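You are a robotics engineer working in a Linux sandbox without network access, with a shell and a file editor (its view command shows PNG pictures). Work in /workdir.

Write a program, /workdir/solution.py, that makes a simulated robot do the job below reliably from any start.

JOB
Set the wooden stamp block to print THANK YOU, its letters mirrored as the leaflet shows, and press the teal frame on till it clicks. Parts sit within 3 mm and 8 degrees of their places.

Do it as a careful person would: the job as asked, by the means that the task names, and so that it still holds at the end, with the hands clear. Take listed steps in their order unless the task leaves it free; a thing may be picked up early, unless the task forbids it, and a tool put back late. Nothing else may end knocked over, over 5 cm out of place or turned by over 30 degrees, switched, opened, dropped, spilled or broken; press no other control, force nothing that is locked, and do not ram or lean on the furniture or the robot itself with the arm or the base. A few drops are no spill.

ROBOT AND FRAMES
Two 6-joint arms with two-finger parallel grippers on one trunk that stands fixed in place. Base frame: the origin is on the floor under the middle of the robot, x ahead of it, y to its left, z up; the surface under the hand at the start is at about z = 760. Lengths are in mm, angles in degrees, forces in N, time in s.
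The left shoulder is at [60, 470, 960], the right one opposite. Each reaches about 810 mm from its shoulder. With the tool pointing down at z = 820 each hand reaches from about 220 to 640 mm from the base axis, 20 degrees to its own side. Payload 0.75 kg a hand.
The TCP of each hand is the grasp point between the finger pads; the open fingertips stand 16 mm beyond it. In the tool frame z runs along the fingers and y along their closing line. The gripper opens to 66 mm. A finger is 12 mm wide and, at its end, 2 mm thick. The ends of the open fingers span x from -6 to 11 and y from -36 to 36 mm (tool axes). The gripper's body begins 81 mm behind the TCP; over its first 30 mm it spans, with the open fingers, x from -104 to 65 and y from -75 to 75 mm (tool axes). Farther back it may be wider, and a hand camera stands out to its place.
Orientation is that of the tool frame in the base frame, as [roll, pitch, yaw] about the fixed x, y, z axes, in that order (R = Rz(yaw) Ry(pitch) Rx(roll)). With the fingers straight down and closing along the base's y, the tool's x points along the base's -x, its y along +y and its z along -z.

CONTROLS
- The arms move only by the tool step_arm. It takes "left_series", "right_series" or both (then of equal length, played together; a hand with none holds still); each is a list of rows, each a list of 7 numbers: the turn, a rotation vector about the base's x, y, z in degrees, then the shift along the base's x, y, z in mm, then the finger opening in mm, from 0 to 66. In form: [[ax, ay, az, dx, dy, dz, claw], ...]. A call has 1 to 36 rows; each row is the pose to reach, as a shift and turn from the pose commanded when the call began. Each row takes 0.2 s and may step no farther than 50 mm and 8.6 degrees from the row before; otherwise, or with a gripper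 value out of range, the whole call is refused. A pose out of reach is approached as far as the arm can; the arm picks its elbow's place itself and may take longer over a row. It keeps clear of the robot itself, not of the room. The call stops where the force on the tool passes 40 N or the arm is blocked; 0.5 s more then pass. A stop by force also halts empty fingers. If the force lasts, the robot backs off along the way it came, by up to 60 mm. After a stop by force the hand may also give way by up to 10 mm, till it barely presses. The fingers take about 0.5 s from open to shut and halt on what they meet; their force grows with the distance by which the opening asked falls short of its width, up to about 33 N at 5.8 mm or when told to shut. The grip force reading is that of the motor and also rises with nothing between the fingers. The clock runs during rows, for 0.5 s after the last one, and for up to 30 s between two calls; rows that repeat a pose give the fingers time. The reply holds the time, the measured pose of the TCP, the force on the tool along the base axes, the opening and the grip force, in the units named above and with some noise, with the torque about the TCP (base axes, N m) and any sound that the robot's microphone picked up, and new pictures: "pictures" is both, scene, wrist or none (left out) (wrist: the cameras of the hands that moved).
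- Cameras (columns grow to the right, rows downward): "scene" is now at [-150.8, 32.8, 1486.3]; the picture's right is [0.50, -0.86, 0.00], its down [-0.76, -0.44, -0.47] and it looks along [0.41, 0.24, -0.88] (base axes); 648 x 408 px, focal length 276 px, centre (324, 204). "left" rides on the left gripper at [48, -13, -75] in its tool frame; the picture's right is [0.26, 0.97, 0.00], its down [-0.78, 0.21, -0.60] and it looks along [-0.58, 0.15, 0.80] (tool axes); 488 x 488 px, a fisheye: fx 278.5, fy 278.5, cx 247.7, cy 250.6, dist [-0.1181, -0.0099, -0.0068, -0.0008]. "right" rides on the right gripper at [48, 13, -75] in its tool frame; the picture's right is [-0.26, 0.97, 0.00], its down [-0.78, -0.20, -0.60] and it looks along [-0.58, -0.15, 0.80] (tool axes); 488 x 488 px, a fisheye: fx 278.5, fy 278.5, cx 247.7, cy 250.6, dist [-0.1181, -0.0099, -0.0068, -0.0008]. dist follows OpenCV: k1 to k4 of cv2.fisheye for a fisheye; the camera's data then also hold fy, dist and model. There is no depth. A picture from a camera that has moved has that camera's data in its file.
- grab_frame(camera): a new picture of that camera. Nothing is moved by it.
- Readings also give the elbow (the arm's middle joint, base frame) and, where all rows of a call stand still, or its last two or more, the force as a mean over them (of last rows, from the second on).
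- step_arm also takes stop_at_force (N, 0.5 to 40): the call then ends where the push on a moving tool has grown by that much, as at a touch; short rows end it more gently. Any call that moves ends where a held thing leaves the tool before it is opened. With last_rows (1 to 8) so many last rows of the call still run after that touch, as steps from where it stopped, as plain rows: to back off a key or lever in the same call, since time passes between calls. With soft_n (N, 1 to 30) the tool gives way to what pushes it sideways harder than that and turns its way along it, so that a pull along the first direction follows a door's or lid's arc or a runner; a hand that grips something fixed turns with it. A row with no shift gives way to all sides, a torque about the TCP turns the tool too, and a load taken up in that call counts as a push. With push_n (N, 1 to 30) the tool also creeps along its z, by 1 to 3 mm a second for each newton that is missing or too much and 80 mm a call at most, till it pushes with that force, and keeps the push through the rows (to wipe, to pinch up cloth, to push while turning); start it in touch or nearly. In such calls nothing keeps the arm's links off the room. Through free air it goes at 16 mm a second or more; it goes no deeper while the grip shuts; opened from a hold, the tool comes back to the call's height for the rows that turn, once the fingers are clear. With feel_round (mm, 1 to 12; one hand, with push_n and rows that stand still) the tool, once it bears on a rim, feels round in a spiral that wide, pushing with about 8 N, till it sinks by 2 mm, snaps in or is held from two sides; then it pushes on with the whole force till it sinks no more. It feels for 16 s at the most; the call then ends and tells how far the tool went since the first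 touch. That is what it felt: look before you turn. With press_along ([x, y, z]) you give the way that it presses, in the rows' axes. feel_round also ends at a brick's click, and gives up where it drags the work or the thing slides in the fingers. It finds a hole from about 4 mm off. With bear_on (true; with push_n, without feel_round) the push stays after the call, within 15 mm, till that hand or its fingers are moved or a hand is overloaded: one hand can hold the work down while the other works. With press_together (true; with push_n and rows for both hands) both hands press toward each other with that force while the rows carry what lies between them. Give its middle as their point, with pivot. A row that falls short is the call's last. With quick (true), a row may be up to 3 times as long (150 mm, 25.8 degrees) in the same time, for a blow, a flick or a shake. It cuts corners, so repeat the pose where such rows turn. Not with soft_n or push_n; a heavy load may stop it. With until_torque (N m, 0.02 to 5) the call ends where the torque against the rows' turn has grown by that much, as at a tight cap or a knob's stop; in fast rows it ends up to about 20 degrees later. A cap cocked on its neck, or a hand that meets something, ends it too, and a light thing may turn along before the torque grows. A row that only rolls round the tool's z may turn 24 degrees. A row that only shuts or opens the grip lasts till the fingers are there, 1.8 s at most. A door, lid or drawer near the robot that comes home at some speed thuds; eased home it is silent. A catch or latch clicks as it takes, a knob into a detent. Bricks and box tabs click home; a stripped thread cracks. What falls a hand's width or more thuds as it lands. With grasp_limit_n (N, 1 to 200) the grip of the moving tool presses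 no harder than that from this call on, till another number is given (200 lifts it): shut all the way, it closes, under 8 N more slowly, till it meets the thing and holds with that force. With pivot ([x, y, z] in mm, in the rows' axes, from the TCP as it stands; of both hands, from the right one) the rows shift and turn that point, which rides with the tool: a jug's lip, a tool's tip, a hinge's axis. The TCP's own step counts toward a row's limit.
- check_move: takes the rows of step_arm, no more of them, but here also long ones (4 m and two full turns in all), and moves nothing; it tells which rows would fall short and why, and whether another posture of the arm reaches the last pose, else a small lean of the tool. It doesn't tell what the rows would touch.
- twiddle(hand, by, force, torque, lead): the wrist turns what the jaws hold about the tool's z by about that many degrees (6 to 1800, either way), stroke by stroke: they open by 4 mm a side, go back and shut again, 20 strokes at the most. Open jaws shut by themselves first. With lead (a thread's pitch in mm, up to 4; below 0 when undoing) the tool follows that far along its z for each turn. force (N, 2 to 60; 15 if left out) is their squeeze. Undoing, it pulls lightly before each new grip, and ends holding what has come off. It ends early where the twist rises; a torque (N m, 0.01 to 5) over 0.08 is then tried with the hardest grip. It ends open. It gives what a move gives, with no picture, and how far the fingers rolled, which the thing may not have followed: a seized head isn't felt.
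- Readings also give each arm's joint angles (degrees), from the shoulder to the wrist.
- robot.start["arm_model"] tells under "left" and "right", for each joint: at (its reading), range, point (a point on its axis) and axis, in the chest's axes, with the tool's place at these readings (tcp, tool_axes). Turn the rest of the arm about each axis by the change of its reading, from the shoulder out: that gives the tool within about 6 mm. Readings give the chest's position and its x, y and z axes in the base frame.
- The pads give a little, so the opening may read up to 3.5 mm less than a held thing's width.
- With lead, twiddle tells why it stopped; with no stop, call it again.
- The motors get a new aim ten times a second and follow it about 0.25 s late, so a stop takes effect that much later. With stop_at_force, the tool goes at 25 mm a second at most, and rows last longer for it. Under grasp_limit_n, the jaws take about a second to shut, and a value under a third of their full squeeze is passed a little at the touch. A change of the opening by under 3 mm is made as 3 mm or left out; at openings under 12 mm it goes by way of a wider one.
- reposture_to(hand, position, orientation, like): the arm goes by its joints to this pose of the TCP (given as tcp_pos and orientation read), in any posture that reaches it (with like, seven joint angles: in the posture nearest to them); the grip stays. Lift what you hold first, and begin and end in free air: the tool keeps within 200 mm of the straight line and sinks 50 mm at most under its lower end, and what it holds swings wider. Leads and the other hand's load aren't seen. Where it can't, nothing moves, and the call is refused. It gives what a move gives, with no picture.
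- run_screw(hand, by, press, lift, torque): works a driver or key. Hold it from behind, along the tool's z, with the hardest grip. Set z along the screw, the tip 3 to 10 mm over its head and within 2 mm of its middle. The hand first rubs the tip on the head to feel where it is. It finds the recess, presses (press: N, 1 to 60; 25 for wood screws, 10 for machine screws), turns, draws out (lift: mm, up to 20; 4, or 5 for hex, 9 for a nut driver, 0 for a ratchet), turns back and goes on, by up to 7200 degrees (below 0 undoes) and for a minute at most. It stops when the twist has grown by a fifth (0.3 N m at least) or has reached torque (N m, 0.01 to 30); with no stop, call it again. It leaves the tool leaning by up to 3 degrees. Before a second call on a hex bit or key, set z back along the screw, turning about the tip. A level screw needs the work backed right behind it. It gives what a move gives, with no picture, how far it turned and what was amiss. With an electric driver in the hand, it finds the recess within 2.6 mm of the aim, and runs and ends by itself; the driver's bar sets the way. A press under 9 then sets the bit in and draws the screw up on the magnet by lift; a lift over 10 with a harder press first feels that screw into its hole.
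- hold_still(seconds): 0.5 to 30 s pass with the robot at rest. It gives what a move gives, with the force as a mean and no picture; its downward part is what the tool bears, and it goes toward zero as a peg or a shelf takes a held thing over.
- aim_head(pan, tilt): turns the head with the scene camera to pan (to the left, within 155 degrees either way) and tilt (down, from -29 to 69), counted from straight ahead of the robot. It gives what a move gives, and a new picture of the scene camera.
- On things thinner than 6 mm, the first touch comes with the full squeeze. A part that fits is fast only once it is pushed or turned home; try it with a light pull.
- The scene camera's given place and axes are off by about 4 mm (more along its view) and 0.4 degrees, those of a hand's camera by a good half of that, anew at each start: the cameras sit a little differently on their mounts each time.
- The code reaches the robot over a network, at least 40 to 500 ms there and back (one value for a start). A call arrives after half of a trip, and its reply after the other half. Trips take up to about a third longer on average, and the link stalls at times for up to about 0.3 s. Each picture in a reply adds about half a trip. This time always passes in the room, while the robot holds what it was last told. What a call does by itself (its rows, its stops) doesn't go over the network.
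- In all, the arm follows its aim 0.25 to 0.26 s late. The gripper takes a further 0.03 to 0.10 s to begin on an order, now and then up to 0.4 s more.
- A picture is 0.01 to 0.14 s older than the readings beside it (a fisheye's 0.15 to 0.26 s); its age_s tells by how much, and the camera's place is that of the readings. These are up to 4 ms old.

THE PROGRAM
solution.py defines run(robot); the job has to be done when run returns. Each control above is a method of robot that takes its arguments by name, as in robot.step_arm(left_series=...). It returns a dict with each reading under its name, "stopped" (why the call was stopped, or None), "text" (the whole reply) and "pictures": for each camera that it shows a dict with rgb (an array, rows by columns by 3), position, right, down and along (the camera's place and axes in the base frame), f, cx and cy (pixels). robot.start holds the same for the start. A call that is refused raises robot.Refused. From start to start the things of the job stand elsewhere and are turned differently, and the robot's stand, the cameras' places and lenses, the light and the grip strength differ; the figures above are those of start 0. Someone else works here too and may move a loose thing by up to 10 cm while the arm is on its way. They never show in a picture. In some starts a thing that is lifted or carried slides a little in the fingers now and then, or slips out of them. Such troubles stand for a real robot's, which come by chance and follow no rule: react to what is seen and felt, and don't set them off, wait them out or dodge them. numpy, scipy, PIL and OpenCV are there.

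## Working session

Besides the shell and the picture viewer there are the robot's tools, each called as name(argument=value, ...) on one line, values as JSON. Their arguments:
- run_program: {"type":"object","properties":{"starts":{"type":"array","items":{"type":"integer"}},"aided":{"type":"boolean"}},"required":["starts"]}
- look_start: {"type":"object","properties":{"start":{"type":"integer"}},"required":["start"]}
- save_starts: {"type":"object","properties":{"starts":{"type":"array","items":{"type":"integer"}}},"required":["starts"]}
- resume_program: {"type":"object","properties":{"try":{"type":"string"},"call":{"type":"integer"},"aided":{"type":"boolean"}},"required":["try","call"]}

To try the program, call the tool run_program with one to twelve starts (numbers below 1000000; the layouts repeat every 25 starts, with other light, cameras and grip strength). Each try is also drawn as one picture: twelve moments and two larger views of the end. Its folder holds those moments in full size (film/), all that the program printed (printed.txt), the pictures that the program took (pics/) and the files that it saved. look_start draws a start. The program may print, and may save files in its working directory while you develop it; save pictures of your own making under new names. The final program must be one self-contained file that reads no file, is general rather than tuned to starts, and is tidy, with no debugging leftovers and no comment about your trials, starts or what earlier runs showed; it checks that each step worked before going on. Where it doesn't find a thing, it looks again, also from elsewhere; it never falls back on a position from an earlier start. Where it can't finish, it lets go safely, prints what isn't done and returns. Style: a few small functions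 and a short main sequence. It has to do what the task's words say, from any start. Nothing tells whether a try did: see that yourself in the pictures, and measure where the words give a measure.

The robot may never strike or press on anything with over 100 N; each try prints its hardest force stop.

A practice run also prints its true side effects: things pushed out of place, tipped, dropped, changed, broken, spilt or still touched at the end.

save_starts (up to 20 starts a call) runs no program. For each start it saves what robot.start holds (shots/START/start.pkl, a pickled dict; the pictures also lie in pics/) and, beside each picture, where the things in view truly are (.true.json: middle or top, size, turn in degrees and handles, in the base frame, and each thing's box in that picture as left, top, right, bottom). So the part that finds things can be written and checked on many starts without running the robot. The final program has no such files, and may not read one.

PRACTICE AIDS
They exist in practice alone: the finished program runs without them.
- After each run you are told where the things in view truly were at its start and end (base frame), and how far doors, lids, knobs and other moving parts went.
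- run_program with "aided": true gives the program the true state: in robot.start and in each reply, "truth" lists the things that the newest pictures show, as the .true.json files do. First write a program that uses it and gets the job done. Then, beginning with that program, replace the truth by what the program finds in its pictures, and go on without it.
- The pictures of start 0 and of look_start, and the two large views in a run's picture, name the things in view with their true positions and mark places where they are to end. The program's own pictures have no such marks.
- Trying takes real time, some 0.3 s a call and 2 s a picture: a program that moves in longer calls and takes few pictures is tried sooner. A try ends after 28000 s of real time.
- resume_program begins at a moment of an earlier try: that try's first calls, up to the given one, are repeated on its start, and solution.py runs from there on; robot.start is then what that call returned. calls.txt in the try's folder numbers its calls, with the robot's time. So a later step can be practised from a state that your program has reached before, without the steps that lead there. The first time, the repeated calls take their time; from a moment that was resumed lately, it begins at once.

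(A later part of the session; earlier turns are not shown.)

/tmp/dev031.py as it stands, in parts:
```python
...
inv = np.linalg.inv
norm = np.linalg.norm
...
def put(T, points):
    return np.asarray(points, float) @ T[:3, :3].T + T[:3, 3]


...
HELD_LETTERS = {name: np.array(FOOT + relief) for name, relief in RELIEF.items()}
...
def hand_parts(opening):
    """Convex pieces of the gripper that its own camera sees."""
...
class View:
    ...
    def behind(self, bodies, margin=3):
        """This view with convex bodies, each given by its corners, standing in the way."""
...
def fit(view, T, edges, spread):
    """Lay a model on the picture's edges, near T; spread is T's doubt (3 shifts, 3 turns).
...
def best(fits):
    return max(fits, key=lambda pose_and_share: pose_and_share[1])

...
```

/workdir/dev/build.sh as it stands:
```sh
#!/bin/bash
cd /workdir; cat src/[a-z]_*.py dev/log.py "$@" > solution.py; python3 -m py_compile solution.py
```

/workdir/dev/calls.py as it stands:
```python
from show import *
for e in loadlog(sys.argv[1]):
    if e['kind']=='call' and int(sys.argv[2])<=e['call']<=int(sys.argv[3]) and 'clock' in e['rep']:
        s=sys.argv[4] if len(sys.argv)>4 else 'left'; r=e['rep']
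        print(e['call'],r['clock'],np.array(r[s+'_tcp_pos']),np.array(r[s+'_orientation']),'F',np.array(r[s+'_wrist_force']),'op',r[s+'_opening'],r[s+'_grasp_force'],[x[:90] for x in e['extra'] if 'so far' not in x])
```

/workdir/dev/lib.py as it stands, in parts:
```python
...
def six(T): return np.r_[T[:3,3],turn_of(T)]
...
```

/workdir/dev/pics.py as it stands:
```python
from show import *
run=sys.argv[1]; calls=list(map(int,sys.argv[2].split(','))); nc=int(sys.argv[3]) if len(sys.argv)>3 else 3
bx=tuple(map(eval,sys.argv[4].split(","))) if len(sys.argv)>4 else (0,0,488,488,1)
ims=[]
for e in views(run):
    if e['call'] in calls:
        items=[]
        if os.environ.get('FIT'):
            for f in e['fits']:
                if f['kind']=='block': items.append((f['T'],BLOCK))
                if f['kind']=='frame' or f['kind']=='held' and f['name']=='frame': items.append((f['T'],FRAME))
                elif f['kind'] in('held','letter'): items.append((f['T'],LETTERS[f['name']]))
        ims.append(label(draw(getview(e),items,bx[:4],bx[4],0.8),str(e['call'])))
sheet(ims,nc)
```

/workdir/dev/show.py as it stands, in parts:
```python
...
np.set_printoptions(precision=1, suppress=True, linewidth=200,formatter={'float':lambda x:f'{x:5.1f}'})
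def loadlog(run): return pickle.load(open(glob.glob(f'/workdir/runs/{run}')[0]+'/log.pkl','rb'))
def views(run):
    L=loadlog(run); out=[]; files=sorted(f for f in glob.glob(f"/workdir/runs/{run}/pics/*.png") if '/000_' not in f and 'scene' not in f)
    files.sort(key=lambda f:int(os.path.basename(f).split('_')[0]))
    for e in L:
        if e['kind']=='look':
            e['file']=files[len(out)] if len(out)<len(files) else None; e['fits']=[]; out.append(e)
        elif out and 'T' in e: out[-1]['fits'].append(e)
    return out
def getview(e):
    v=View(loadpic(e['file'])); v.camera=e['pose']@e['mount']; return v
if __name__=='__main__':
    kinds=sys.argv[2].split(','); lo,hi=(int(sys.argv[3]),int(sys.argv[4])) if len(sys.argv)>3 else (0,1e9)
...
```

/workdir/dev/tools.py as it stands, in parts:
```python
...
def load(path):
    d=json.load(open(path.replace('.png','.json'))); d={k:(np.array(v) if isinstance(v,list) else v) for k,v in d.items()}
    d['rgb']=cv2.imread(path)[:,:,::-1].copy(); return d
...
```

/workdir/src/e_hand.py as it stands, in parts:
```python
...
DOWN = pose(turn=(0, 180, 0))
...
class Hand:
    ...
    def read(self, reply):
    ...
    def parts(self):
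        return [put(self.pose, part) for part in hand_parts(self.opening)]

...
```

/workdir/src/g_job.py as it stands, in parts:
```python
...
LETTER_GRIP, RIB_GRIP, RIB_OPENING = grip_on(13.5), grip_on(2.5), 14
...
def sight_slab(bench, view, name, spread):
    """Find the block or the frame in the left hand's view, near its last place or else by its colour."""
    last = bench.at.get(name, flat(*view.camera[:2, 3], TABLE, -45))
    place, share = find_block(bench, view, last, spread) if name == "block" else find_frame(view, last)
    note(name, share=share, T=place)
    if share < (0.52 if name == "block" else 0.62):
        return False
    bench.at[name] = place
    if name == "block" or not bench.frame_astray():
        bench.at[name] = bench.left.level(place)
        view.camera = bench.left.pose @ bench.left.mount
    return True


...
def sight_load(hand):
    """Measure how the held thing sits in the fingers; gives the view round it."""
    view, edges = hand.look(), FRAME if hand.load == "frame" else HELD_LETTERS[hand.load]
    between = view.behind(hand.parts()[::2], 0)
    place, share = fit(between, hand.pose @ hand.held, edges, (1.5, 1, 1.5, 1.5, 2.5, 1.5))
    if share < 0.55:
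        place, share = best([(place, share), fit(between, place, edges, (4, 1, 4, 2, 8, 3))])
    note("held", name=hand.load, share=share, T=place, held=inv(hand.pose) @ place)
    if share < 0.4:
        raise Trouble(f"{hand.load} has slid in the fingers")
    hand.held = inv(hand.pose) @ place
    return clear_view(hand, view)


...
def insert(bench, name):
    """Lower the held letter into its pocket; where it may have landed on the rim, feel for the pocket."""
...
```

run_program(starts=[320,316,323], aided=true)

```text
start 320: the program ran to its end; ended at 889 s after 483 calls; force stops 0; side effects: none; picture: runs/035_start320/film.png
truly, at the start (base frame, mm): wooden stamp block middle [476.0, 155.0, 772.0], turned 33.0 degrees; letter a block middle [470.0, 22.0, 776.0], turned -90.0 degrees; letter h block middle [470.0, -26.0, 776.0], turned -90.0 degrees; letter k block middle [470.0, -74.0, 776.0], turned -90.0 degrees; letter n block middle [470.0, -122.0, 776.0], turned -90.0 degrees; letter o block middle [420.0, 22.0, 776.0], turned -90.0 degrees; letter t block middle [420.0, -26.0, 776.0], turned -90.0 degrees; letter u block middle [420.0, -74.0, 776.0], turned -90.0 degrees; letter y block middle [420.0, -122.0, 776.0], turned -90.0 degrees; teal keeper frame middle [453.0, 406.0, 772.0], turned -112.0 degrees; scalloped lunch box front wall middle [363.0, -452.0, 913.0], turned to 71.9 degrees (shut 0.0, open 90.0); green type tray middle [445.0, -50.0, 765.0], turned -90.0 degrees; scalloped lunch box left front flap middle [456.0, -479.0, 900.0], turned to 82.5 degrees (shut 0.0, open 90.0); scalloped lunch box right front flap middle [272.0, -487.0, 899.0], turned to 82.6 degrees (shut 0.0, open 90.0); scalloped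 lunch box middle [365.0, -503.0, 820.0], turned -178.0 degrees; scalloped lunch box left wall middle [468.0, -521.0, 845.0], turned to 69.0 degrees (shut 0.0, open 90.0)
truly, at the end (base frame, mm): wooden stamp block middle [484.0, 156.0, 772.0], turned 35.0 degrees; letter a block middle [468.0, 177.0, 790.0], turned 35.0 degrees; letter h block middle [486.0, 189.0, 790.0], turned 35.0 degrees; letter k block middle [434.0, 153.0, 790.0], turned 35.0 degrees; letter n block middle [452.0, 165.0, 790.0], turned 35.0 degrees; letter o block middle [499.0, 135.0, 790.0], turned 36.0 degrees; letter t block middle [503.0, 201.0, 790.0], turned 35.0 degrees; letter u block middle [482.0, 123.0, 790.0], turned 35.0 degrees; letter y block middle [516.0, 147.0, 790.0], turned 35.0 degrees; teal keeper frame middle [484.0, 156.0, 788.0], turned 35.0 degrees; scalloped lunch box front wall middle [363.0, -452.0, 913.0], turned to 71.9 degrees (shut 0.0, open 90.0); scalloped lunch box right front flap middle [272.0, -487.0, 899.0], turned to 82.6 degrees (shut 0.0, open 90.0); scalloped lunch box middle [365.0, -503.0, 820.0], turned -178.0 degrees; scalloped lunch box right wall middle [265.0, -529.0, 845.0], turned to 69.4 degrees (shut 0.0, open 90.0); scalloped lunch box left wall middle [468.0, -521.0, 845.0], turned to 69.0 degrees (shut 0.0, open 90.0); green type tray middle [445.0, -50.0, 765.0], turned -90.0 degrees
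truly, parts that move: scalloped lunch box front wall turns from 0 (shut) to 90 (open) degrees: 71.9 at the start, 71.9 to 71.9 on the way, 71.9 at the end; scalloped lunch box left front flap turns from 0 (shut) to 90 (open) degrees: 82.5 at the start, 82.5 to 82.5 on the way, 82.5 at the end; scalloped lunch box right front flap turns from 0 (shut) to 90 (open) degrees: 82.6 at the start, 82.6 to 82.6 on the way, 82.6 at the end; scalloped lunch box left wall turns from 0 (shut) to 90 (open) degrees: 69 at the start, 69 to 69 on the way, 69 at the end; scalloped lunch box right wall turns from 0 (shut) to 90 (open) degrees: 69.4 at the start, 69.4 to 69.4 on the way, 69.4 at the end
Mishap: U was not where it had been.
The frame has clicked home.
cpu 15

start 316: the program ran to its end; ended at 826 s after 456 calls; force stops 0; side effects: none; picture: runs/035_start316/film.png
truly, at the start (base frame, mm): wooden stamp block middle [418.0, 141.0, 772.0], turned -174.0 degrees; letter a block middle [470.0, 22.0, 776.0], turned -90.0 degrees; letter h block middle [470.0, -26.0, 776.0], turned -90.0 degrees; letter k block middle [470.0, -74.0, 776.0], turned -90.0 degrees; letter n block middle [470.0, -122.0, 776.0], turned -90.0 degrees; letter o block middle [420.0, 22.0, 776.0], turned -90.0 degrees; letter t block middle [420.0, -26.0, 776.0], turned -90.0 degrees; letter u block middle [420.0, -74.0, 776.0], turned -90.0 degrees; letter y block middle [420.0, -122.0, 776.0], turned -90.0 degrees; teal keeper frame middle [398.0, 285.0, 770.0], turned -51.0 degrees; green type tray middle [445.0, -50.0, 765.0], turned -90.0 degrees; scalloped lunch box front wall middle [363.0, -452.0, 913.0], turned to 71.9 degrees (shut 0.0, open 90.0);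 scalloped lunch box right front flap middle [272.0, -487.0, 899.0], turned to 82.6 degrees (shut 0.0, open 90.0); scalloped lunch box left front flap middle [456.0, -479.0, 900.0], turned to 82.5 degrees (shut 0.0, open 90.0); scalloped lunch box middle [365.0, -503.0, 820.0], turned -178.0 degrees; scalloped lunch box right wall middle [265.0, -529.0, 845.0], turned to 69.4 degrees (shut 0.0, open 90.0)
truly, at the end (base frame, mm): wooden stamp block middle [417.0, 141.0, 772.0], turned -175.0 degrees; letter a block middle [415.0, 167.0, 790.0], turned 5.0 degrees; letter k block middle [374.0, 163.0, 790.0], turned 4.0 degrees; letter n block middle [394.0, 165.0, 790.0], turned 4.0 degrees; letter o block middle [419.0, 115.0, 790.0], turned -176.0 degrees; letter t block middle [457.0, 170.0, 790.0], turned 4.0 degrees; letter u block middle [398.0, 113.0, 790.0], turned 4.0 degrees; letter y block middle [440.0, 117.0, 790.0], turned 5.0 degrees; teal keeper frame middle [417.0, 141.0, 788.0], turned 5.0 degrees; scalloped lunch box front wall middle [363.0, -452.0, 913.0], turned to 71.9 degrees (shut 0.0, open 90.0); scalloped lunch box right front flap middle [272.0, -487.0, 899.0], turned to 82.6 degrees (shut 0.0, open 90.0); scalloped lunch box middle [365.0, -503.0, 820.0], turned -178.0 degrees; scalloped lunch box right wall middle [265.0, -529.0, 845.0], turned to 69.4 degrees (shut 0.0, open 90.0); scalloped lunch box left wall middle [468.0, -521.0, 845.0], turned to 69.0 degrees (shut 0.0, open 90.0); green type tray middle [445.0, -50.0, 765.0], turned -90.0 degrees; rubber stamp middle [605.0, -395.0, 799.0], turned -82.0 degrees
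truly, parts that move: scalloped lunch box front wall turns from 0 (shut) to 90 (open) degrees: 71.9 at the start, 71.9 to 71.9 on the way, 71.9 at the end; scalloped lunch box right front flap turns from 0 (shut) to 90 (open) degrees: 82.6 at the start, 82.6 to 82.6 on the way, 82.6 at the end; scalloped lunch box left front flap turns from 0 (shut) to 90 (open) degrees: 82.5 at the start, 82.5 to 82.5 on the way, 82.5 at the end; scalloped lunch box right wall turns from 0 (shut) to 90 (open) degrees: 69.4 at the start, 69.4 to 69.4 on the way, 69.4 at the end; scalloped lunch box left wall turns from 0 (shut) to 90 (open) degrees: 69 at the start, 69 to 69 on the way, 69 at the end
Mishap: the block does not stay in its place.
The frame has clicked home.
cpu 13

start 323: the program ran to its end; ended at 1023 s after 479 calls; force stops 0; side effects: none; picture: runs/035_start323/film.png
truly, at the start (base frame, mm): wooden stamp block middle [445.0, 85.0, 772.0], turned -106.0 degrees; letter a block middle [474.0, -73.0, 776.0], turned -94.0 degrees; letter h block middle [471.0, -121.0, 776.0], turned -94.0 degrees; letter k block middle [468.0, -169.0, 776.0], turned -94.0 degrees; letter n block middle [465.0, -217.0, 776.0], turned -94.0 degrees; letter o block middle [425.0, -70.0, 776.0], turned -94.0 degrees; letter t block middle [421.0, -118.0, 776.0], turned -94.0 degrees; letter u block middle [418.0, -166.0, 776.0], turned -94.0 degrees; letter y block middle [415.0, -214.0, 776.0], turned -94.0 degrees; teal keeper frame middle [457.0, 252.0, 772.0], turned 111.0 degrees; green type tray middle [445.0, -144.0, 765.0], turned -94.0 degrees; scalloped lunch box front wall middle [363.0, -552.0, 913.0], turned to 71.9 degrees (shut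 0.0, open 90.0); scalloped lunch box right front flap middle [272.0, -587.0, 899.0], turned to 82.6 degrees (shut 0.0, open 90.0); scalloped lunch box left front flap middle [456.0, -579.0, 900.0], turned to 82.5 degrees (shut 0.0, open 90.0); scalloped lunch box middle [365.0, -603.0, 820.0], turned -178.0 degrees; rubber stamp middle [605.0, -495.0, 799.0], turned -82.0 degrees
truly, at the end (base frame, mm): wooden stamp block middle [447.0, 90.0, 772.0], turned -105.0 degrees; letter a block middle [472.0, 83.0, 790.0], turned -105.0 degrees; letter h block middle [466.0, 63.0, 790.0], turned -105.0 degrees; letter k block middle [483.0, 124.0, 790.0], turned -105.0 degrees; letter n block middle [477.0, 104.0, 790.0], turned -105.0 degrees; letter o block middle [422.0, 97.0, 790.0], turned -105.0 degrees; letter t block middle [461.0, 43.0, 790.0], turned -105.0 degrees; letter u block middle [427.0, 117.0, 790.0], turned -105.0 degrees; letter y block middle [416.0, 77.0, 790.0], turned -105.0 degrees; teal keeper frame middle [447.0, 90.0, 788.0], turned 75.0 degrees; green type tray middle [445.0, -144.0, 765.0], turned -94.0 degrees; scalloped lunch box front wall middle [363.0, -552.0, 913.0], turned to 71.9 degrees (shut 0.0, open 90.0); scalloped lunch box right front flap middle [272.0, -587.0, 899.0], turned to 82.6 degrees (shut 0.0, open 90.0); scalloped lunch box left front flap middle [456.0, -579.0, 900.0], turned to 82.5 degrees (shut 0.0, open 90.0); scalloped lunch box middle [365.0, -603.0, 820.0], turned -178.0 degrees; scalloped lunch box right wall middle [265.0, -629.0, 845.0], turned to 69.4 degrees (shut 0.0, open 90.0)
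truly, parts that move: scalloped lunch box front wall turns from 0 (shut) to 90 (open) degrees: 71.9 at the start, 71.9 to 71.9 on the way, 71.9 at the end; scalloped lunch box right front flap turns from 0 (shut) to 90 (open) degrees: 82.6 at the start, 82.6 to 82.6 on the way, 82.6 at the end; scalloped lunch box left front flap turns from 0 (shut) to 90 (open) degrees: 82.5 at the start, 82.5 to 82.5 on the way, 82.5 at the end; scalloped lunch box right wall turns from 0 (shut) to 90 (open) degrees: 69.4 at the start, 69.4 to 69.4 on the way, 69.4 at the end; scalloped lunch box left wall turns from 0 (shut) to 90 (open) degrees: 69 at the start, 69 to 69 on the way, 69 at the end
The frame has clicked home.
cpu 14
```

```bash
cd /workdir && for s in 320 316 323; do echo == $s; python3 dev/show.py 035_start$s td,trouble | cut -c1-120; done; python3 dev/show.py 035_start316 end,seated,extra,trouble | cut -c1-190 | head -40
```

```text
== 320
== 316
== 323
53 end T=[  2.9  -0.1   2.0   0.4  -6.0  -0.7]
56 seated name=T T=[  0.0  -0.2  -0.1   0.2   0.0  -0.2] share=0.79
97 end T=[ -0.7  -1.5   3.4  -1.1  -1.1   0.1]
100 seated name=H T=[ -0.3  -0.1  -0.2  -0.2  -0.1   0.5] share=0.81
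137 end T=[ -0.3  -0.6   1.4  -0.5   0.5  -0.8]
138 ['the left tool went since the first touch: [0.5, -0.2, -0.1]']
139 end T=[  3.0  -0.7  -1.5  -0.7  -5.5  -1.0]
142 seated name=A T=[ -0.1  -0.1  -0.1   0.0  -0.1  -0.4] share=0.75
187 end T=[ -3.1  -0.4   5.2  -0.9  -1.3  -0.0]
188 ['the left tool went since the first touch: [4.1, 1.3, -6.5]', 'stopped in row 15 (left hand): it sank and bears again, or is held from two sides; the commanded pose is now the measured 
189 end T=[  4.5  -0.1  -5.1  -2.0  -3.5  -0.2]
192 seated name=N T=[ -0.1  -0.2  -0.2   0.1  -0.0   0.7] share=0.72
234 end T=[  0.5   2.4   1.7   0.7  -0.5  -1.0]
235 ['the left tool went since the first touch: [-0.8, -0.3, 0.0]']
236 end T=[  2.6   1.0  -4.2   0.0  -4.6  -0.3]
243 trouble text=the block does not stay in its place
271 end T=[  1.5   2.0   1.0   0.3  -0.1  -0.3]
272 ['the left tool went since the first touch: [-0.6, -1.4, -0.5]']
273 end T=[  2.8   0.9  -4.6   0.6  -1.0  -1.2]
276 seated name=K T=[ -0.0  -0.1   0.1  -0.0  -0.3  -0.8] share=0.74
317 end T=[ -4.3   0.4   4.0   1.3   8.2   0.1]
318 ['the left tool went since the first touch: [0.8, 0.2, -0.1]']
319 end T=[ -3.7  -0.3   1.9   1.3   6.6   0.4]
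322 seated name=Y T=[  0.1  -0.3  -0.1   0.1   0.1  -0.1] share=0.72
340 end T=[  0.9  -0.1   0.2  -0.8  -0.9  -1.6]
341 ['the left tool went since the first touch: [0.5, 0.3, -0.1]']
342 end T=[  1.0  -0.5  -0.7  -1.2  -0.8  -1.5]
345 seated name=O T=[  0.0  -0.1  -0.0   0.0   0.1   0.1] share=0.83
387 ['the left tool went since the first touch: [0.7, -1.0, 0.1]']
388 end T=[ -4.2  -0.4   3.4  -0.6   4.3  -0.3]
391 seated name=U T=[  0.1  -0.2   0.1   0.2  -0.5   0.6] share=0.77
396 seated name=T T=[  0.2  -0.2  -0.0   0.1   0.2   0.4] share=0.71
396 seated name=H T=[ -0.1  -0.2  -0.1  -0.1   0.0   0.5] share=0.78
396 seated name=A T=[ -0.2  -0.2  -0.1   0.1  -0.1  -0.2] share=0.72
396 seated name=N T=[ -0.1  -0.3  -0.1   0.1  -0.1   0.2] share=0.71
396 seated name=K T=[ -0.2  -0.2   0.0   0.0  -0.1  -0.4] share=0.72
396 seated name=Y T=[  0.2  -0.1   0.0   0.2   0.1  -0.3] share=0.77
396 seated name=O T=[  0.1   0.0  -0.0  -0.0   0.2  -0.2] share=0.82
396 seated name=U T=[ -0.1  -0.1   0.1   0.1  -0.1  -0.4] share=0.82
415 end T=[ -0.5   1.0  35.0  -0.1   0.3   0.0]Traceback (most recent call last):
    result = a.shape
             ^^^^^^^
AttributeError: 'tuple' object has no attribute 'shape'

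During handling of the above exception, another exception occurred:

Traceback (most recent call last):
  File "/workdir/dev/show.py", line 25, in <module>
    print(e['call'],k,' '.join(f'{a}={six(b) if np.shape(b)==(4,4) and a!="held" else six(DOWN@b) if a=="held" else round(b,2) if isinstance(b,float) else b}' for a,b in e.items() if a not in('kind','call')))
                      ~~~~~~~~^^^^^^^^^^^^^^^^^^^^^^^^^^^^^^^^^^^^^^^^^^^^^^^^^^^^^^^^^^^^^^^^^^^^^^^^^^^^^^^^^^^^^^^^^^^^^^^^^^^^^^^^^^^^^^^^^^^^^^^^^^^^^^^^^^^^^^^^^^^^^^^^^^^^^^^^^^^^^^^^^^^^^^^^^^^^^^^^^
  File "/workdir/dev/show.py", line 25, in <genexpr>
    print(e['call'],k,' '.join(f'{a}={six(b) if np.shape(b)==(4,4) and a!="held" else six(DOWN@b) if a=="held" else round(b,2) if isinstance(b,float) else b}' for a,b in e.items() if a not in('kind','call')))
                                                ~~~~~~~~^^^
ValueError: setting an array element with a sequence. The requested array has an inhomogeneous shape after 1 dimensions. The detected shape was (2,) + inhomogeneous part.
Traceback (most recent call last):
AttributeError: 'tuple' object has no attribute 'shape'

During handling of the above exception, another exception occurred:

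Traceback (most recent call last):
  File "/workdir/dev/show.py", line 25, in <module>
    print(e['call'],k,' '.join(f'{a}={six(b) if np.shape(b)==(4,4) and a!="held" else six(DOWN@b) if a=="held" else round(b,2) if isinstance(b,float) else b}' for a,b in e.items() if a not in('kind','call')))
                      ~~~~~~~~^^^^^^^^^^^^^^^^^^^^^^^^^^^^^^^^^^^^^^^^^^^^^^^^^^^^^^^^^^^^^^^^^^^^^^^^^^^^^^^^^^^^^^^^^^^^^^^^^^^^^^^^^^^^^^^^^^^^^^^^^^^^^^^^^^^^^^^^^^^^^^^^^^^^^^^^^^^^^^^^^^^^^^^^^^^^^^^^^
  File "/workdir/dev/show.py", line 25, in <genexpr>
    print(e['call'],k,' '.join(f'{a}={six(b) if np.shape(b)==(4,4) and a!="held" else six(DOWN@b) if a=="held" else round(b,2) if isinstance(b,float) else b}' for a,b in e.items() if a not in('kind','call')))
                                                ~~~~~~~~^^^
ValueError: setting an array element with a sequence. The requested array has an inhomogeneous shape after 1 dimensions. The detected shape was (2,) + inhomogeneous part.
Traceback (most recent call last):
AttributeError: 'tuple' object has no attribute 'shape'

During handling of the above exception, another exception occurred:

Traceback (most recent call last):
  File "/workdir/dev/show.py", line 25, in <module>
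    print(e['call'],k,' '.join(f'{a}={six(b) if np.shape(b)==(4,4) and a!="held" else six(DOWN@b) if a=="held" else round(b,2) if isinstance(b,float) else b}' for a,b in e.items() if a not in('kind','call')))
                      ~~~~~~~~^^^^^^^^^^^^^^^^^^^^^^^^^^^^^^^^^^^^^^^^^^^^^^^^^^^^^^^^^^^^^^^^^^^^^^^^^^^^^^^^^^^^^^^^^^^^^^^^^^^^^^^^^^^^^^^^^^^^^^^^^^^^^^^^^^^^^^^^^^^^^^^^^^^^^^^^^^^^^^^^^^^^^^^^^^^^^^^^^
  File "/workdir/dev/show.py", line 25, in <genexpr>
    print(e['call'],k,' '.join(f'{a}={six(b) if np.shape(b)==(4,4) and a!="held" else six(DOWN@b) if a=="held" else round(b,2) if isinstance(b,float) else b}' for a,b in e.items() if a not in('kind','call')))
                                                ~~~~~~~~^^^
ValueError: setting an array element with a sequence. The requested array has an inhomogeneous shape after 1 dimensions. The detected shape was (2,) + inhomogeneous part.
```

```bash
cd /workdir && python3 - <<'E'
import pickle
for s in (320,316,323):
    L=pickle.load(open(f'runs/035_start{s}/log.pkl','rb'))
    print(s,[(e['name'],e['side'][0],e['n'],e['truth'] and (e['truth'][0][2],e['truth'][1])) for e in L if e['kind']=='td'])
E
python3 dev/show.py 035_start316 held,block,end,extra,trouble 228 262 | cut -c1-150; python3 dev/calls.py 035_start316 230 243 | cut -c1-130; FIT=1 python3 dev/pics.py 035_start316 234,236,238,239,240,241,242,243 3 100,40,400,340,2
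```

```text
320 [('T', 'r', 8, (772.0, 0)), ('H', 'r', 8, (772.0, 1)), ('A', 'l', 8, (772.0, 1)), ('N', 'r', 7, (772.0, 0)), ('K', 'r', 7, (772.0, 1)), ('Y', 'r', 6, (772.0, 1)), ('U', 'r', 7, (772.0, 0))]
316 [('T', 'r', 7, (772.0, 0)), ('H', 'r', 6, (772.0, 0)), ('A', 'l', 4, (772.0, 2)), ('N', 'r', 7, (772.0, 1)), ('K', 'r', 7, (772.0, 1)), ('K', 'l', 7, (773.0, 7)), ('Y', 'r', 7, (772.0, 0)), ('U', 'r', 6, (772.0, 0))]
323 [('T', 'r', 6, (772.0, 1)), ('H', 'r', 6, (772.0, 0)), ('A', 'r', 6, (772.0, 0)), ('N', 'r', 5, (772.0, 1)), ('K', 'r', 5, (772.0, 1)), ('Y', 'r', 5, (772.0, 1)), ('O', 'r', 6, (772.0, 1)), ('U', 'r', 5, (772.0, 1))]
228 held name=K share=0.47 T=[376.2 160.9 826.7  -1.8  -0.4   7.4] held=[ -2.6  -0.3 -30.2  -1.4   1.7  -0.4]
228 block share=0.66 T=[417.4 142.8 786.1  -1.0  -0.1   7.7]
231 held name=K share=0.52 T=[374.7 164.3 795.3  -2.7   2.8   7.8] held=[ -1.5  -0.3 -33.9  -3.6   5.2  -0.3]
231 block share=0.56 T=[417.2 144.5 785.7   0.4  -0.3   7.8]
234 held name=K share=0.55 T=[371.6 167.1 780.6   1.3  -0.5   7.0] held=[ -1.1  -0.0 -34.0  -2.8   4.6  -1.1]
234 block share=0.52 T=[416.6 144.7 784.6   0.6   0.0   8.0]
234 end T=[  0.5   2.4   1.7   0.7  -0.5  -1.0]
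235 ['the left tool went since the first touch: [-0.8, -0.3, 0.0]']
236 held name=K share=0.6 T=[373.8 165.6 774.7   0.3  -4.6   7.6] held=[  0.1  -0.0 -34.3  -2.9   1.5  -0.6]
236 block share=0.51 T=[416.2 145.2 784.7  -0.4  -0.2   8.5]
236 end T=[  2.6   1.0  -4.2   0.0  -4.6  -0.3]
240 held name=K share=0.49 T=[368.9 164.8 793.9  -0.7   5.2   8.4] held=[ -1.1   0.2 -35.4  -3.4   6.5  -0.5]
240 block share=0.31 T=[415.3 146.3 785.3  -0.5   0.2   8.0]
243 block share=0.68 T=[409.5 141.9 785.7  -0.5   0.0   7.5]
243 trouble text=the block does not stay in its place
230 401.4 [374.9 164.0 829.2] [-177.9  -0.1 -171.8] F [  1.3  -3.3   4.8] op 14.3 32.7 []
232 403.2 [368.9 163.0 826.1] [179.0   3.1 -172.2] F [  1.4  -0.4   3.2] op 14.3 32.2 []
233 405.8 [370.0 164.4 814.5] [178.7   3.3 -171.9] F [ -0.9   0.5   3.5] op 14.3 33.6 []
235 423.6 [370.4 163.4 808.7] [179.3   4.2 -171.6] F [  6.7  -5.3   8.3] op 14.3 33.1 ['the left tool went since the first touch: 
237 425.6 [364.4 163.8 830.0] [178.6  -0.8 -171.5] F [ -0.6  -0.1  -9.2] op 14.3 32.7 []
238 426.6 [367.3 163.5 829.1] [179.2  -0.9 -171.6] F [ -7.5   6.1   3.2] op 14.3 32.9 []
239 427.6 [369.5 162.8 829.2] [179.2  -0.6 -171.3] F [ -9.4   9.2   1.5] op 14.3 32.9 []
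241 428.8 [368.7 164.3 845.3] [179.0  -0.7 -171.3] F [ -0.4   0.4  -8.3] op 14.3 32.7 []
242 431.4 [416.2 143.9 903.1] [-177.7  -1.6 -179.7] F [-12.3  10.7  -1.1] op 14.3 32.9 []
```

View /tmp/a.png

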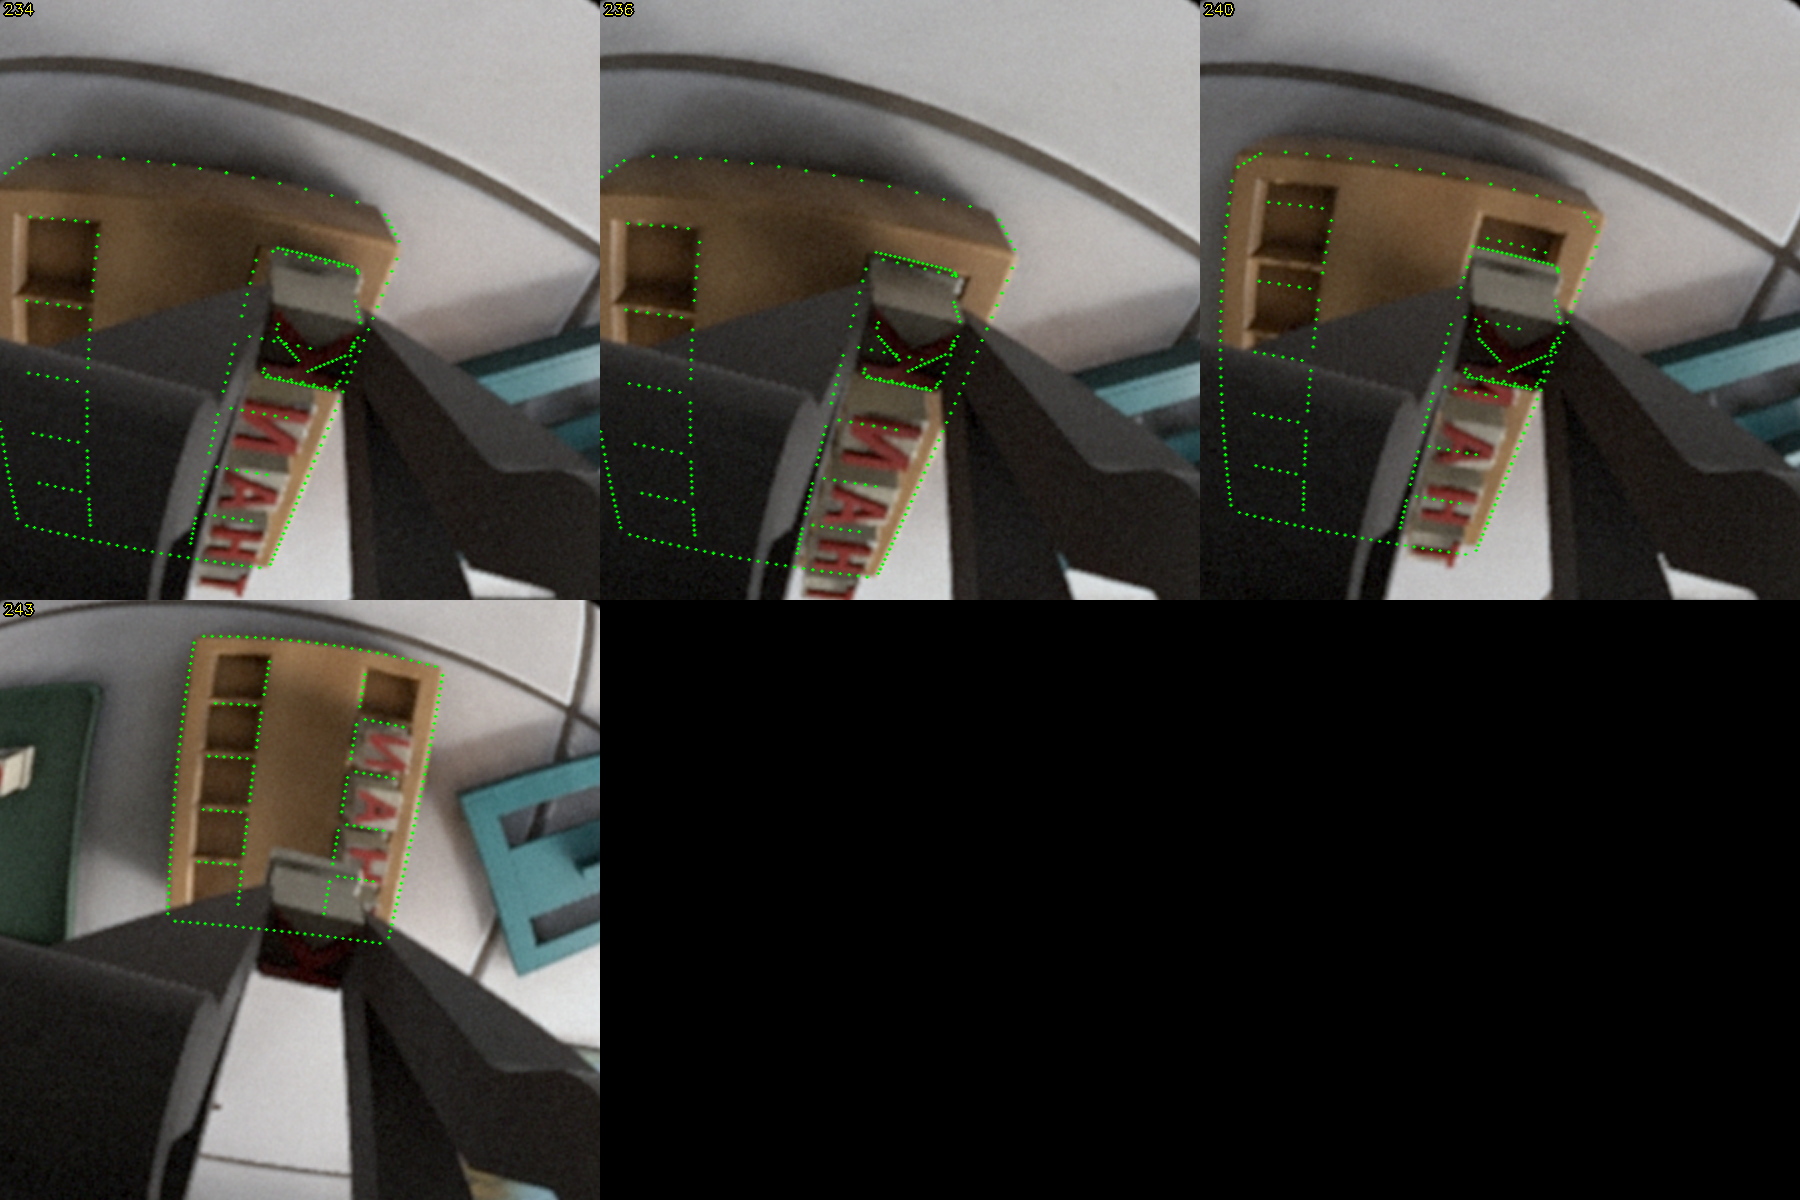

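```bash
cd /workdir && cat dev/lib.py | head -20; cat > dev/held.py <<'E'
import sys; sys.path.insert(0,'/workdir/dev')
from show import *
from multiprocessing import Pool
def one(run):
    out=[]; L=loadlog(run); V=views(run); prev=None
    for e in V:
        h=[f for f in e['fits'] if f['kind']=='held' and f['name']!='frame']
        if not h: prev=None; continue
        h=h[0]; k=0 if prev is None else k+1
        start=inv(LETTER_GRIP) if prev is None else prev
        v=getview(e); parts=[put(e['pose'],p) for p in hand_parts(e['opening'])]
        b=v.behind(parts[::2],0); ed=HELD_LETTERS[h['name']]
        p,s=fit(b,e['pose']@start,ed,(1.5,1,1.5,1.5,2.5,1.5))
        p2,s2=fit(b,p,ed,(4,1,4,2,8,3))
        prev=inv(e['pose'])@p
        out.append((run,e['call'],h['name'],k,s,six(DOWN@inv(e['pose'])@p),s2,six(DOWN@inv(e['pose'])@p2),h['share'],six(DOWN@h['held'])))
    return out
if __name__=='__main__':
    runs=[os.path.basename(d) for p in sys.argv[1:] for d in sorted(glob.glob('/workdir/runs/'+p))]
    R=[r for o in Pool(4).map(one,runs) for r in o]; pickle.dump(R,open('/tmp/held.pkl','wb'))
E
nproc; time python3 dev/held.py '030_*' '031_*' '035_*'; python3 - <<'E'
import sys; sys.path.insert(0,'/workdir/dev')
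from show import *
R=pickle.load(open('/tmp/held.pkl','rb'))
for k in range(3):
    A=np.array([r[5] for r in R if r[3]==k]); print(k,len(A),np.percentile(A[:,2],[0,2,10,50,90,98,100]),np.percentile([r[4]*100 for r in R if r[3]==k],[0,2,10,50]))
for r in R:
    if r[4]<0.55 and r[3]<2: print(r[0],r[1],r[2],r[3],f'{r[4]:.2f}',r[5][[0,2,4]],f'{r[6]:.2f}',r[7][[0,2,4]])
S=sorted((round(e['share'],2),os.path.basename(d),e['call']) for d in glob.glob('runs/03[015]_*')+glob.glob('runs/027_*') for e in pickle.load(open(d+'/log.pkl','rb')) if e['kind']=='block' and e['share']<0.56)
print(len(S),S[:60])
E
```

```text
import glob,pickle,json,sys,os,time
for _f in sorted(glob.glob('/workdir/src/[a-z]_*.py')): exec(compile(open(_f).read(),_f,'exec'))
from scipy.optimize import least_squares
np.set_printoptions(precision=2, suppress=True, linewidth=170)
def wr(f,im): cv2.imwrite(f,np.ascontiguousarray(np.clip(im,0,255).astype(np.uint8)[:,:,::-1]))
def loadpic(path):
    d=json.load(open(path.replace('.png','.json'))); d={k:(np.array(v) if isinstance(v,list) else v) for k,v in d.items()}
    d['rgb']=cv2.imread(path)[:,:,::-1].copy(); return d
def draw(view,items,box=None,s=2,gamma=1.0):
    x0,y0,x1,y1=box or (0,0,view.rgb.shape[1],view.rgb.shape[0])
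    im=255*(view.rgb/255)**gamma; im[...,2]+=view.hidden*40
    M=np.array([[s,0,(-x0+.5)*s-.5],[0,s,(-y0+.5)*s-.5]],float)
    im=np.clip(cv2.warpAffine(im,M,((x1-x0)*s,(y1-y0)*s),flags=cv2.INTER_CUBIC),0,255).astype(np.uint8)
    for T,E in items:
        uv=seen_outline(view,T,E)[0]
        for u in uv@M[:,:2].T+M[:,2]: cv2.circle(im,(int(u[0]*16),int(u[1]*16)),16,(0,255,0),-1,cv2.LINE_AA,4)
    return im
def sheet(ims,nc,f='/tmp/a.png'):
    ims=list(ims); h=max(i.shape[0] for i in ims); w=max(i.shape[1] for i in ims)
    ims=[cv2.copyMakeBorder(np.ascontiguousarray(i),0,h-i.shape[0],0,w-i.shape[1],0) for i in ims]
2
0 220 [-33.5 -31.2 -30.4 -29.4 -28.2 -27.3 -26.2] [ 23.9  49.5  59.1  74.0]
1 219 [-34.7 -31.7 -30.6 -29.3 -28.0 -26.8 -25.4] [ 31.2  50.8  59.3  72.4]
2 219 [-35.0 -31.9 -30.9 -29.3 -27.6 -26.1 -24.6] [ 36.8  50.4  59.4  73.6]
030_start306 189 N 0 0.51 [ -2.6 -30.6   1.2] 0.53 [ -1.9 -32.7   2.9]
030_start306 192 N 1 0.53 [ -2.6 -30.7   1.8] 0.54 [ -2.5 -31.0   2.1]
030_start306 210 N 0 0.30 [ -3.7 -29.6   0.9] 0.45 [-13.0 -21.1  13.0]
030_start306 228 N 0 0.52 [ -4.3 -30.2   0.8] 0.55 [ -3.2 -33.5   2.6]
030_start306 231 N 1 0.52 [ -4.2 -30.4   1.1] 0.53 [ -3.6 -32.4   2.1]
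030_start306 247 N 0 0.24 [ -3.5 -29.3   0.2] 0.54 [-10.6 -29.5  17.2]
030_start306 251 N 1 0.31 [ -3.4 -30.0   0.6] 0.49 [-11.9 -23.8  12.5]
030_start306 289 N 0 0.53 [ -2.9 -30.3   0.9] 0.55 [ -2.5 -31.6   1.8]
030_start306 292 N 1 0.54 [ -3.0 -30.4   1.3] 0.55 [ -2.9 -30.8   1.6]
030_start306 334 K 0 0.50 [ -3.4 -29.7   0.6] 0.51 [ -2.6 -32.4   2.4]
030_start306 339 K 1 0.53 [ -3.5 -29.7   1.1] 0.55 [ -3.2 -30.8   1.9]
031_start306 200 N 0 0.52 [ -2.0 -30.3   1.2] 0.52 [ -1.4 -31.8   2.2]
031_start306 206 N 1 0.50 [ -1.9 -30.7   1.8] 0.52 [ -1.6 -31.7   2.8]
031_start306 249 K 0 0.49 [ -4.3 -28.9   1.0] 0.50 [ -4.6 -27.9   0.3]
031_start306 254 K 1 0.53 [ -4.5 -28.4   1.0] 0.54 [ -4.7 -27.9   0.6]
031_start316 95 H 1 0.52 [ -2.3 -28.4   2.0] 0.48 [ -3.5 -25.9   7.7]
031_start316 174 N 0 0.48 [ -5.3 -30.1  -4.7] 0.48 [ -5.4 -29.6  -5.0]
031_start316 180 N 1 0.54 [ -6.8 -31.1  -1.1] 0.57 [ -5.4 -36.4   0.9]
031_start316 219 K 0 0.50 [ -4.4 -30.0   1.4] 0.47 [ -3.2 -27.0  -6.5]
031_start316 226 K 1 0.48 [ -4.6 -29.6   2.0] 0.49 [ -5.0 -28.2   1.4]
035_start316 180 N 0 0.51 [ -3.8 -30.5   0.8] 0.49 [ -3.4 -31.8   1.8]
035_start316 184 N 1 0.47 [ -3.7 -30.7   1.1] 0.50 [ -3.2 -32.5   1.9]
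035_start316 228 K 0 0.46 [ -2.8 -29.5   1.2] 0.47 [ -2.7 -30.0   1.5]
035_start316 231 K 1 0.49 [ -2.5 -30.1   2.2] 0.52 [ -1.7 -33.1   4.5]
035_start316 268 K 1 0.53 [ -4.3 -30.4   1.6] 0.53 [ -4.1 -30.9   2.0]
035_start316 311 Y 0 0.50 [ -3.0 -29.2   0.4] 0.51 [ -3.0 -29.3   0.5]
117 [(0.0, '027_start205', 444), (0.0, '027_start205', 469), (0.0, '027_start205', 494), (0.0, '027_start205', 519), (0.0, '027_start205', 544), (0.0, '027_start205', 569), (0.01, '027_start205', 419), (0.01, '027_start205', 447), (0.01, '027_start205', 472), (0.01, '027_start205', 522), (0.01, '027_start205', 572), (0.01, '027_start205', 594), (0.02, '027_start205', 497), (0.02, '027_start205', 547), (0.02, '027_start205', 597), (0.03, '027_start205', 422), (0.06, '027_start205', 411), (0.07, '027_start205', 434), (0.07, '027_start205', 484), (0.08, '027_start205', 409), (0.08, '027_start205', 459), (0.08, '027_start205', 534), (0.08, '027_start205', 559), (0.1, '027_start205', 490), (0.11, '027_start205', 511), (0.12, '027_start205', 413), (0.12, '027_start205', 415), (0.12, '027_start205', 440), (0.12, '027_start205', 463), (0.12, '027_start205', 488), (0.12, '027_start205', 513), (0.12, '027_start205', 536), (0.12, '027_start205', 561), (0.12, '027_start205', 586), (0.13, '027_start205', 540), (0.13, '027_start205', 565), (0.13, '027_start205', 588), (0.14, '027_start205', 438), (0.14, '027_start205', 465), (0.14, '027_start205', 467), (0.14, '027_start205', 515), (0.14, '027_start205', 517), (0.14, '027_start205', 538), (0.14, '027_start205', 542), (0.14, '027_start205', 563), (0.14, '027_start205', 590), (0.15, '027_start205', 417), (0.15, '027_start205', 436), (0.15, '027_start205', 442), (0.15, '027_start205', 492), (0.15, '027_start205', 567), (0.15, '027_start205', 592), (0.16, '027_start205',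 461), (0.16, '027_start205', 486), (0.17, '027_start205', 405), (0.17, '027_start205', 530), (0.17, '027_start205', 555), (0.18, '027_start205', 476), (0.18, '027_start205', 551), (0.18, '027_start205', 601)]
real	0m15.824s
user	0m29.471s
sys	0m0.473s
```

```bash
cd /workdir && python3 - <<'E'
import sys; sys.path.insert(0,'/workdir/dev')
from show import *
S=[]
for d in glob.glob('runs/03[015]_*')+glob.glob('runs/02[67]_*'):
    if d.endswith('027_start205'): continue
    L=[e for e in pickle.load(open(d+'/log.pkl','rb')) if e['kind'] in('block','held','through')]
    for i,e in enumerate(L):
        if e['kind']=='block' and e['share']<0.55:
            nx=next((f for f in L[i+1:] if f['kind']=='block' and f['share']>0.6),e)
            S.append((round(e['share'],2),os.path.basename(d)[:3]+d[-3:],e['call'],L[i-1].get('name','-'),round(float(norm((nx['T']-e['T'])[:2,3])),1)))
print(sorted(S))
E
```

```text
[(0.31, '035316', 240, 'K', 7.3), (0.45, '026114', 418, 'frame', 0.3), (0.45, '031316', 403, 'frame', 0.9), (0.47, '030306', 486, 'frame', 0.5), (0.47, '035316', 421, 'frame', 0.8), (0.48, '030309', 434, 'frame', 0.4), (0.48, '035316', 436, 'frame', 0.1), (0.48, '035316', 442, 'frame', 0.4), (0.49, '035316', 415, 'frame', 0.2), (0.5, '027204', 452, 'frame', 0.4), (0.5, '030314', 367, 'frame', 0.4), (0.5, '035316', 271, 'K', 1.6), (0.51, '031306', 408, 'frame', 0.4), (0.51, '035316', 236, 'K', 7.5), (0.52, '031306', 435, 'frame', 0.7), (0.52, '035316', 234, 'K', 7.7), (0.52, '035316', 424, 'frame', 0.4), (0.52, '035316', 427, 'frame', 0.4), (0.53, '031306', 419, '-', 3.3), (0.53, '035316', 273, 'K', 0.7), (0.53, '035316', 433, 'frame', 0.4), (0.54, '026112', 280, 'K', 0.8), (0.54, '026112', 470, 'frame', 0.5), (0.54, '026113', 394, 'frame', 0.9), (0.54, '026114', 382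, 'frame', 0.9), (0.54, '027204', 403, 'frame', 0.3), (0.54, '031315', 357, 'frame', 0.2), (0.54, '031318', 354, 'frame', 0.7)]
```

```bash
cd /workdir && python3 - <<'E'
import sys; sys.path.insert(0,'/workdir/dev')
from show import *
print(sorted(round(e['share'],2) for e in loadlog('027_start205') if e['kind']=='block' and 0.25<e['share']<0.6))
p='src/g_job.py'; s=open(p).read()
s=s.replace('''    if share < (0.52 if name == "block" else 0.62):''','''    if share < (0.46 if name == "block" else 0.62):''')
s=s.replace('''    if share < 0.55:
        place, share = best([(place, share), fit(between, place, edges, (4, 1, 4, 2, 8, 3))])
''','''    if share < 0.55:
        slid = fit(between, place, edges, (4, 1, 4, 2, 8, 3))
        if slid[1] > share + 0.06:
            place, share = slid
''')
open(p,'w').write(s)
E
dev/build.sh; diff dev/src_030/g_job.py src/g_job.py | grep -c '^[<>]'
```

```text
[0.26, 0.27, 0.27, 0.27, 0.27, 0.27, 0.27, 0.27, 0.3, 0.33, 0.33, 0.34, 0.34, 0.34, 0.34, 0.35, 0.39]
29
```

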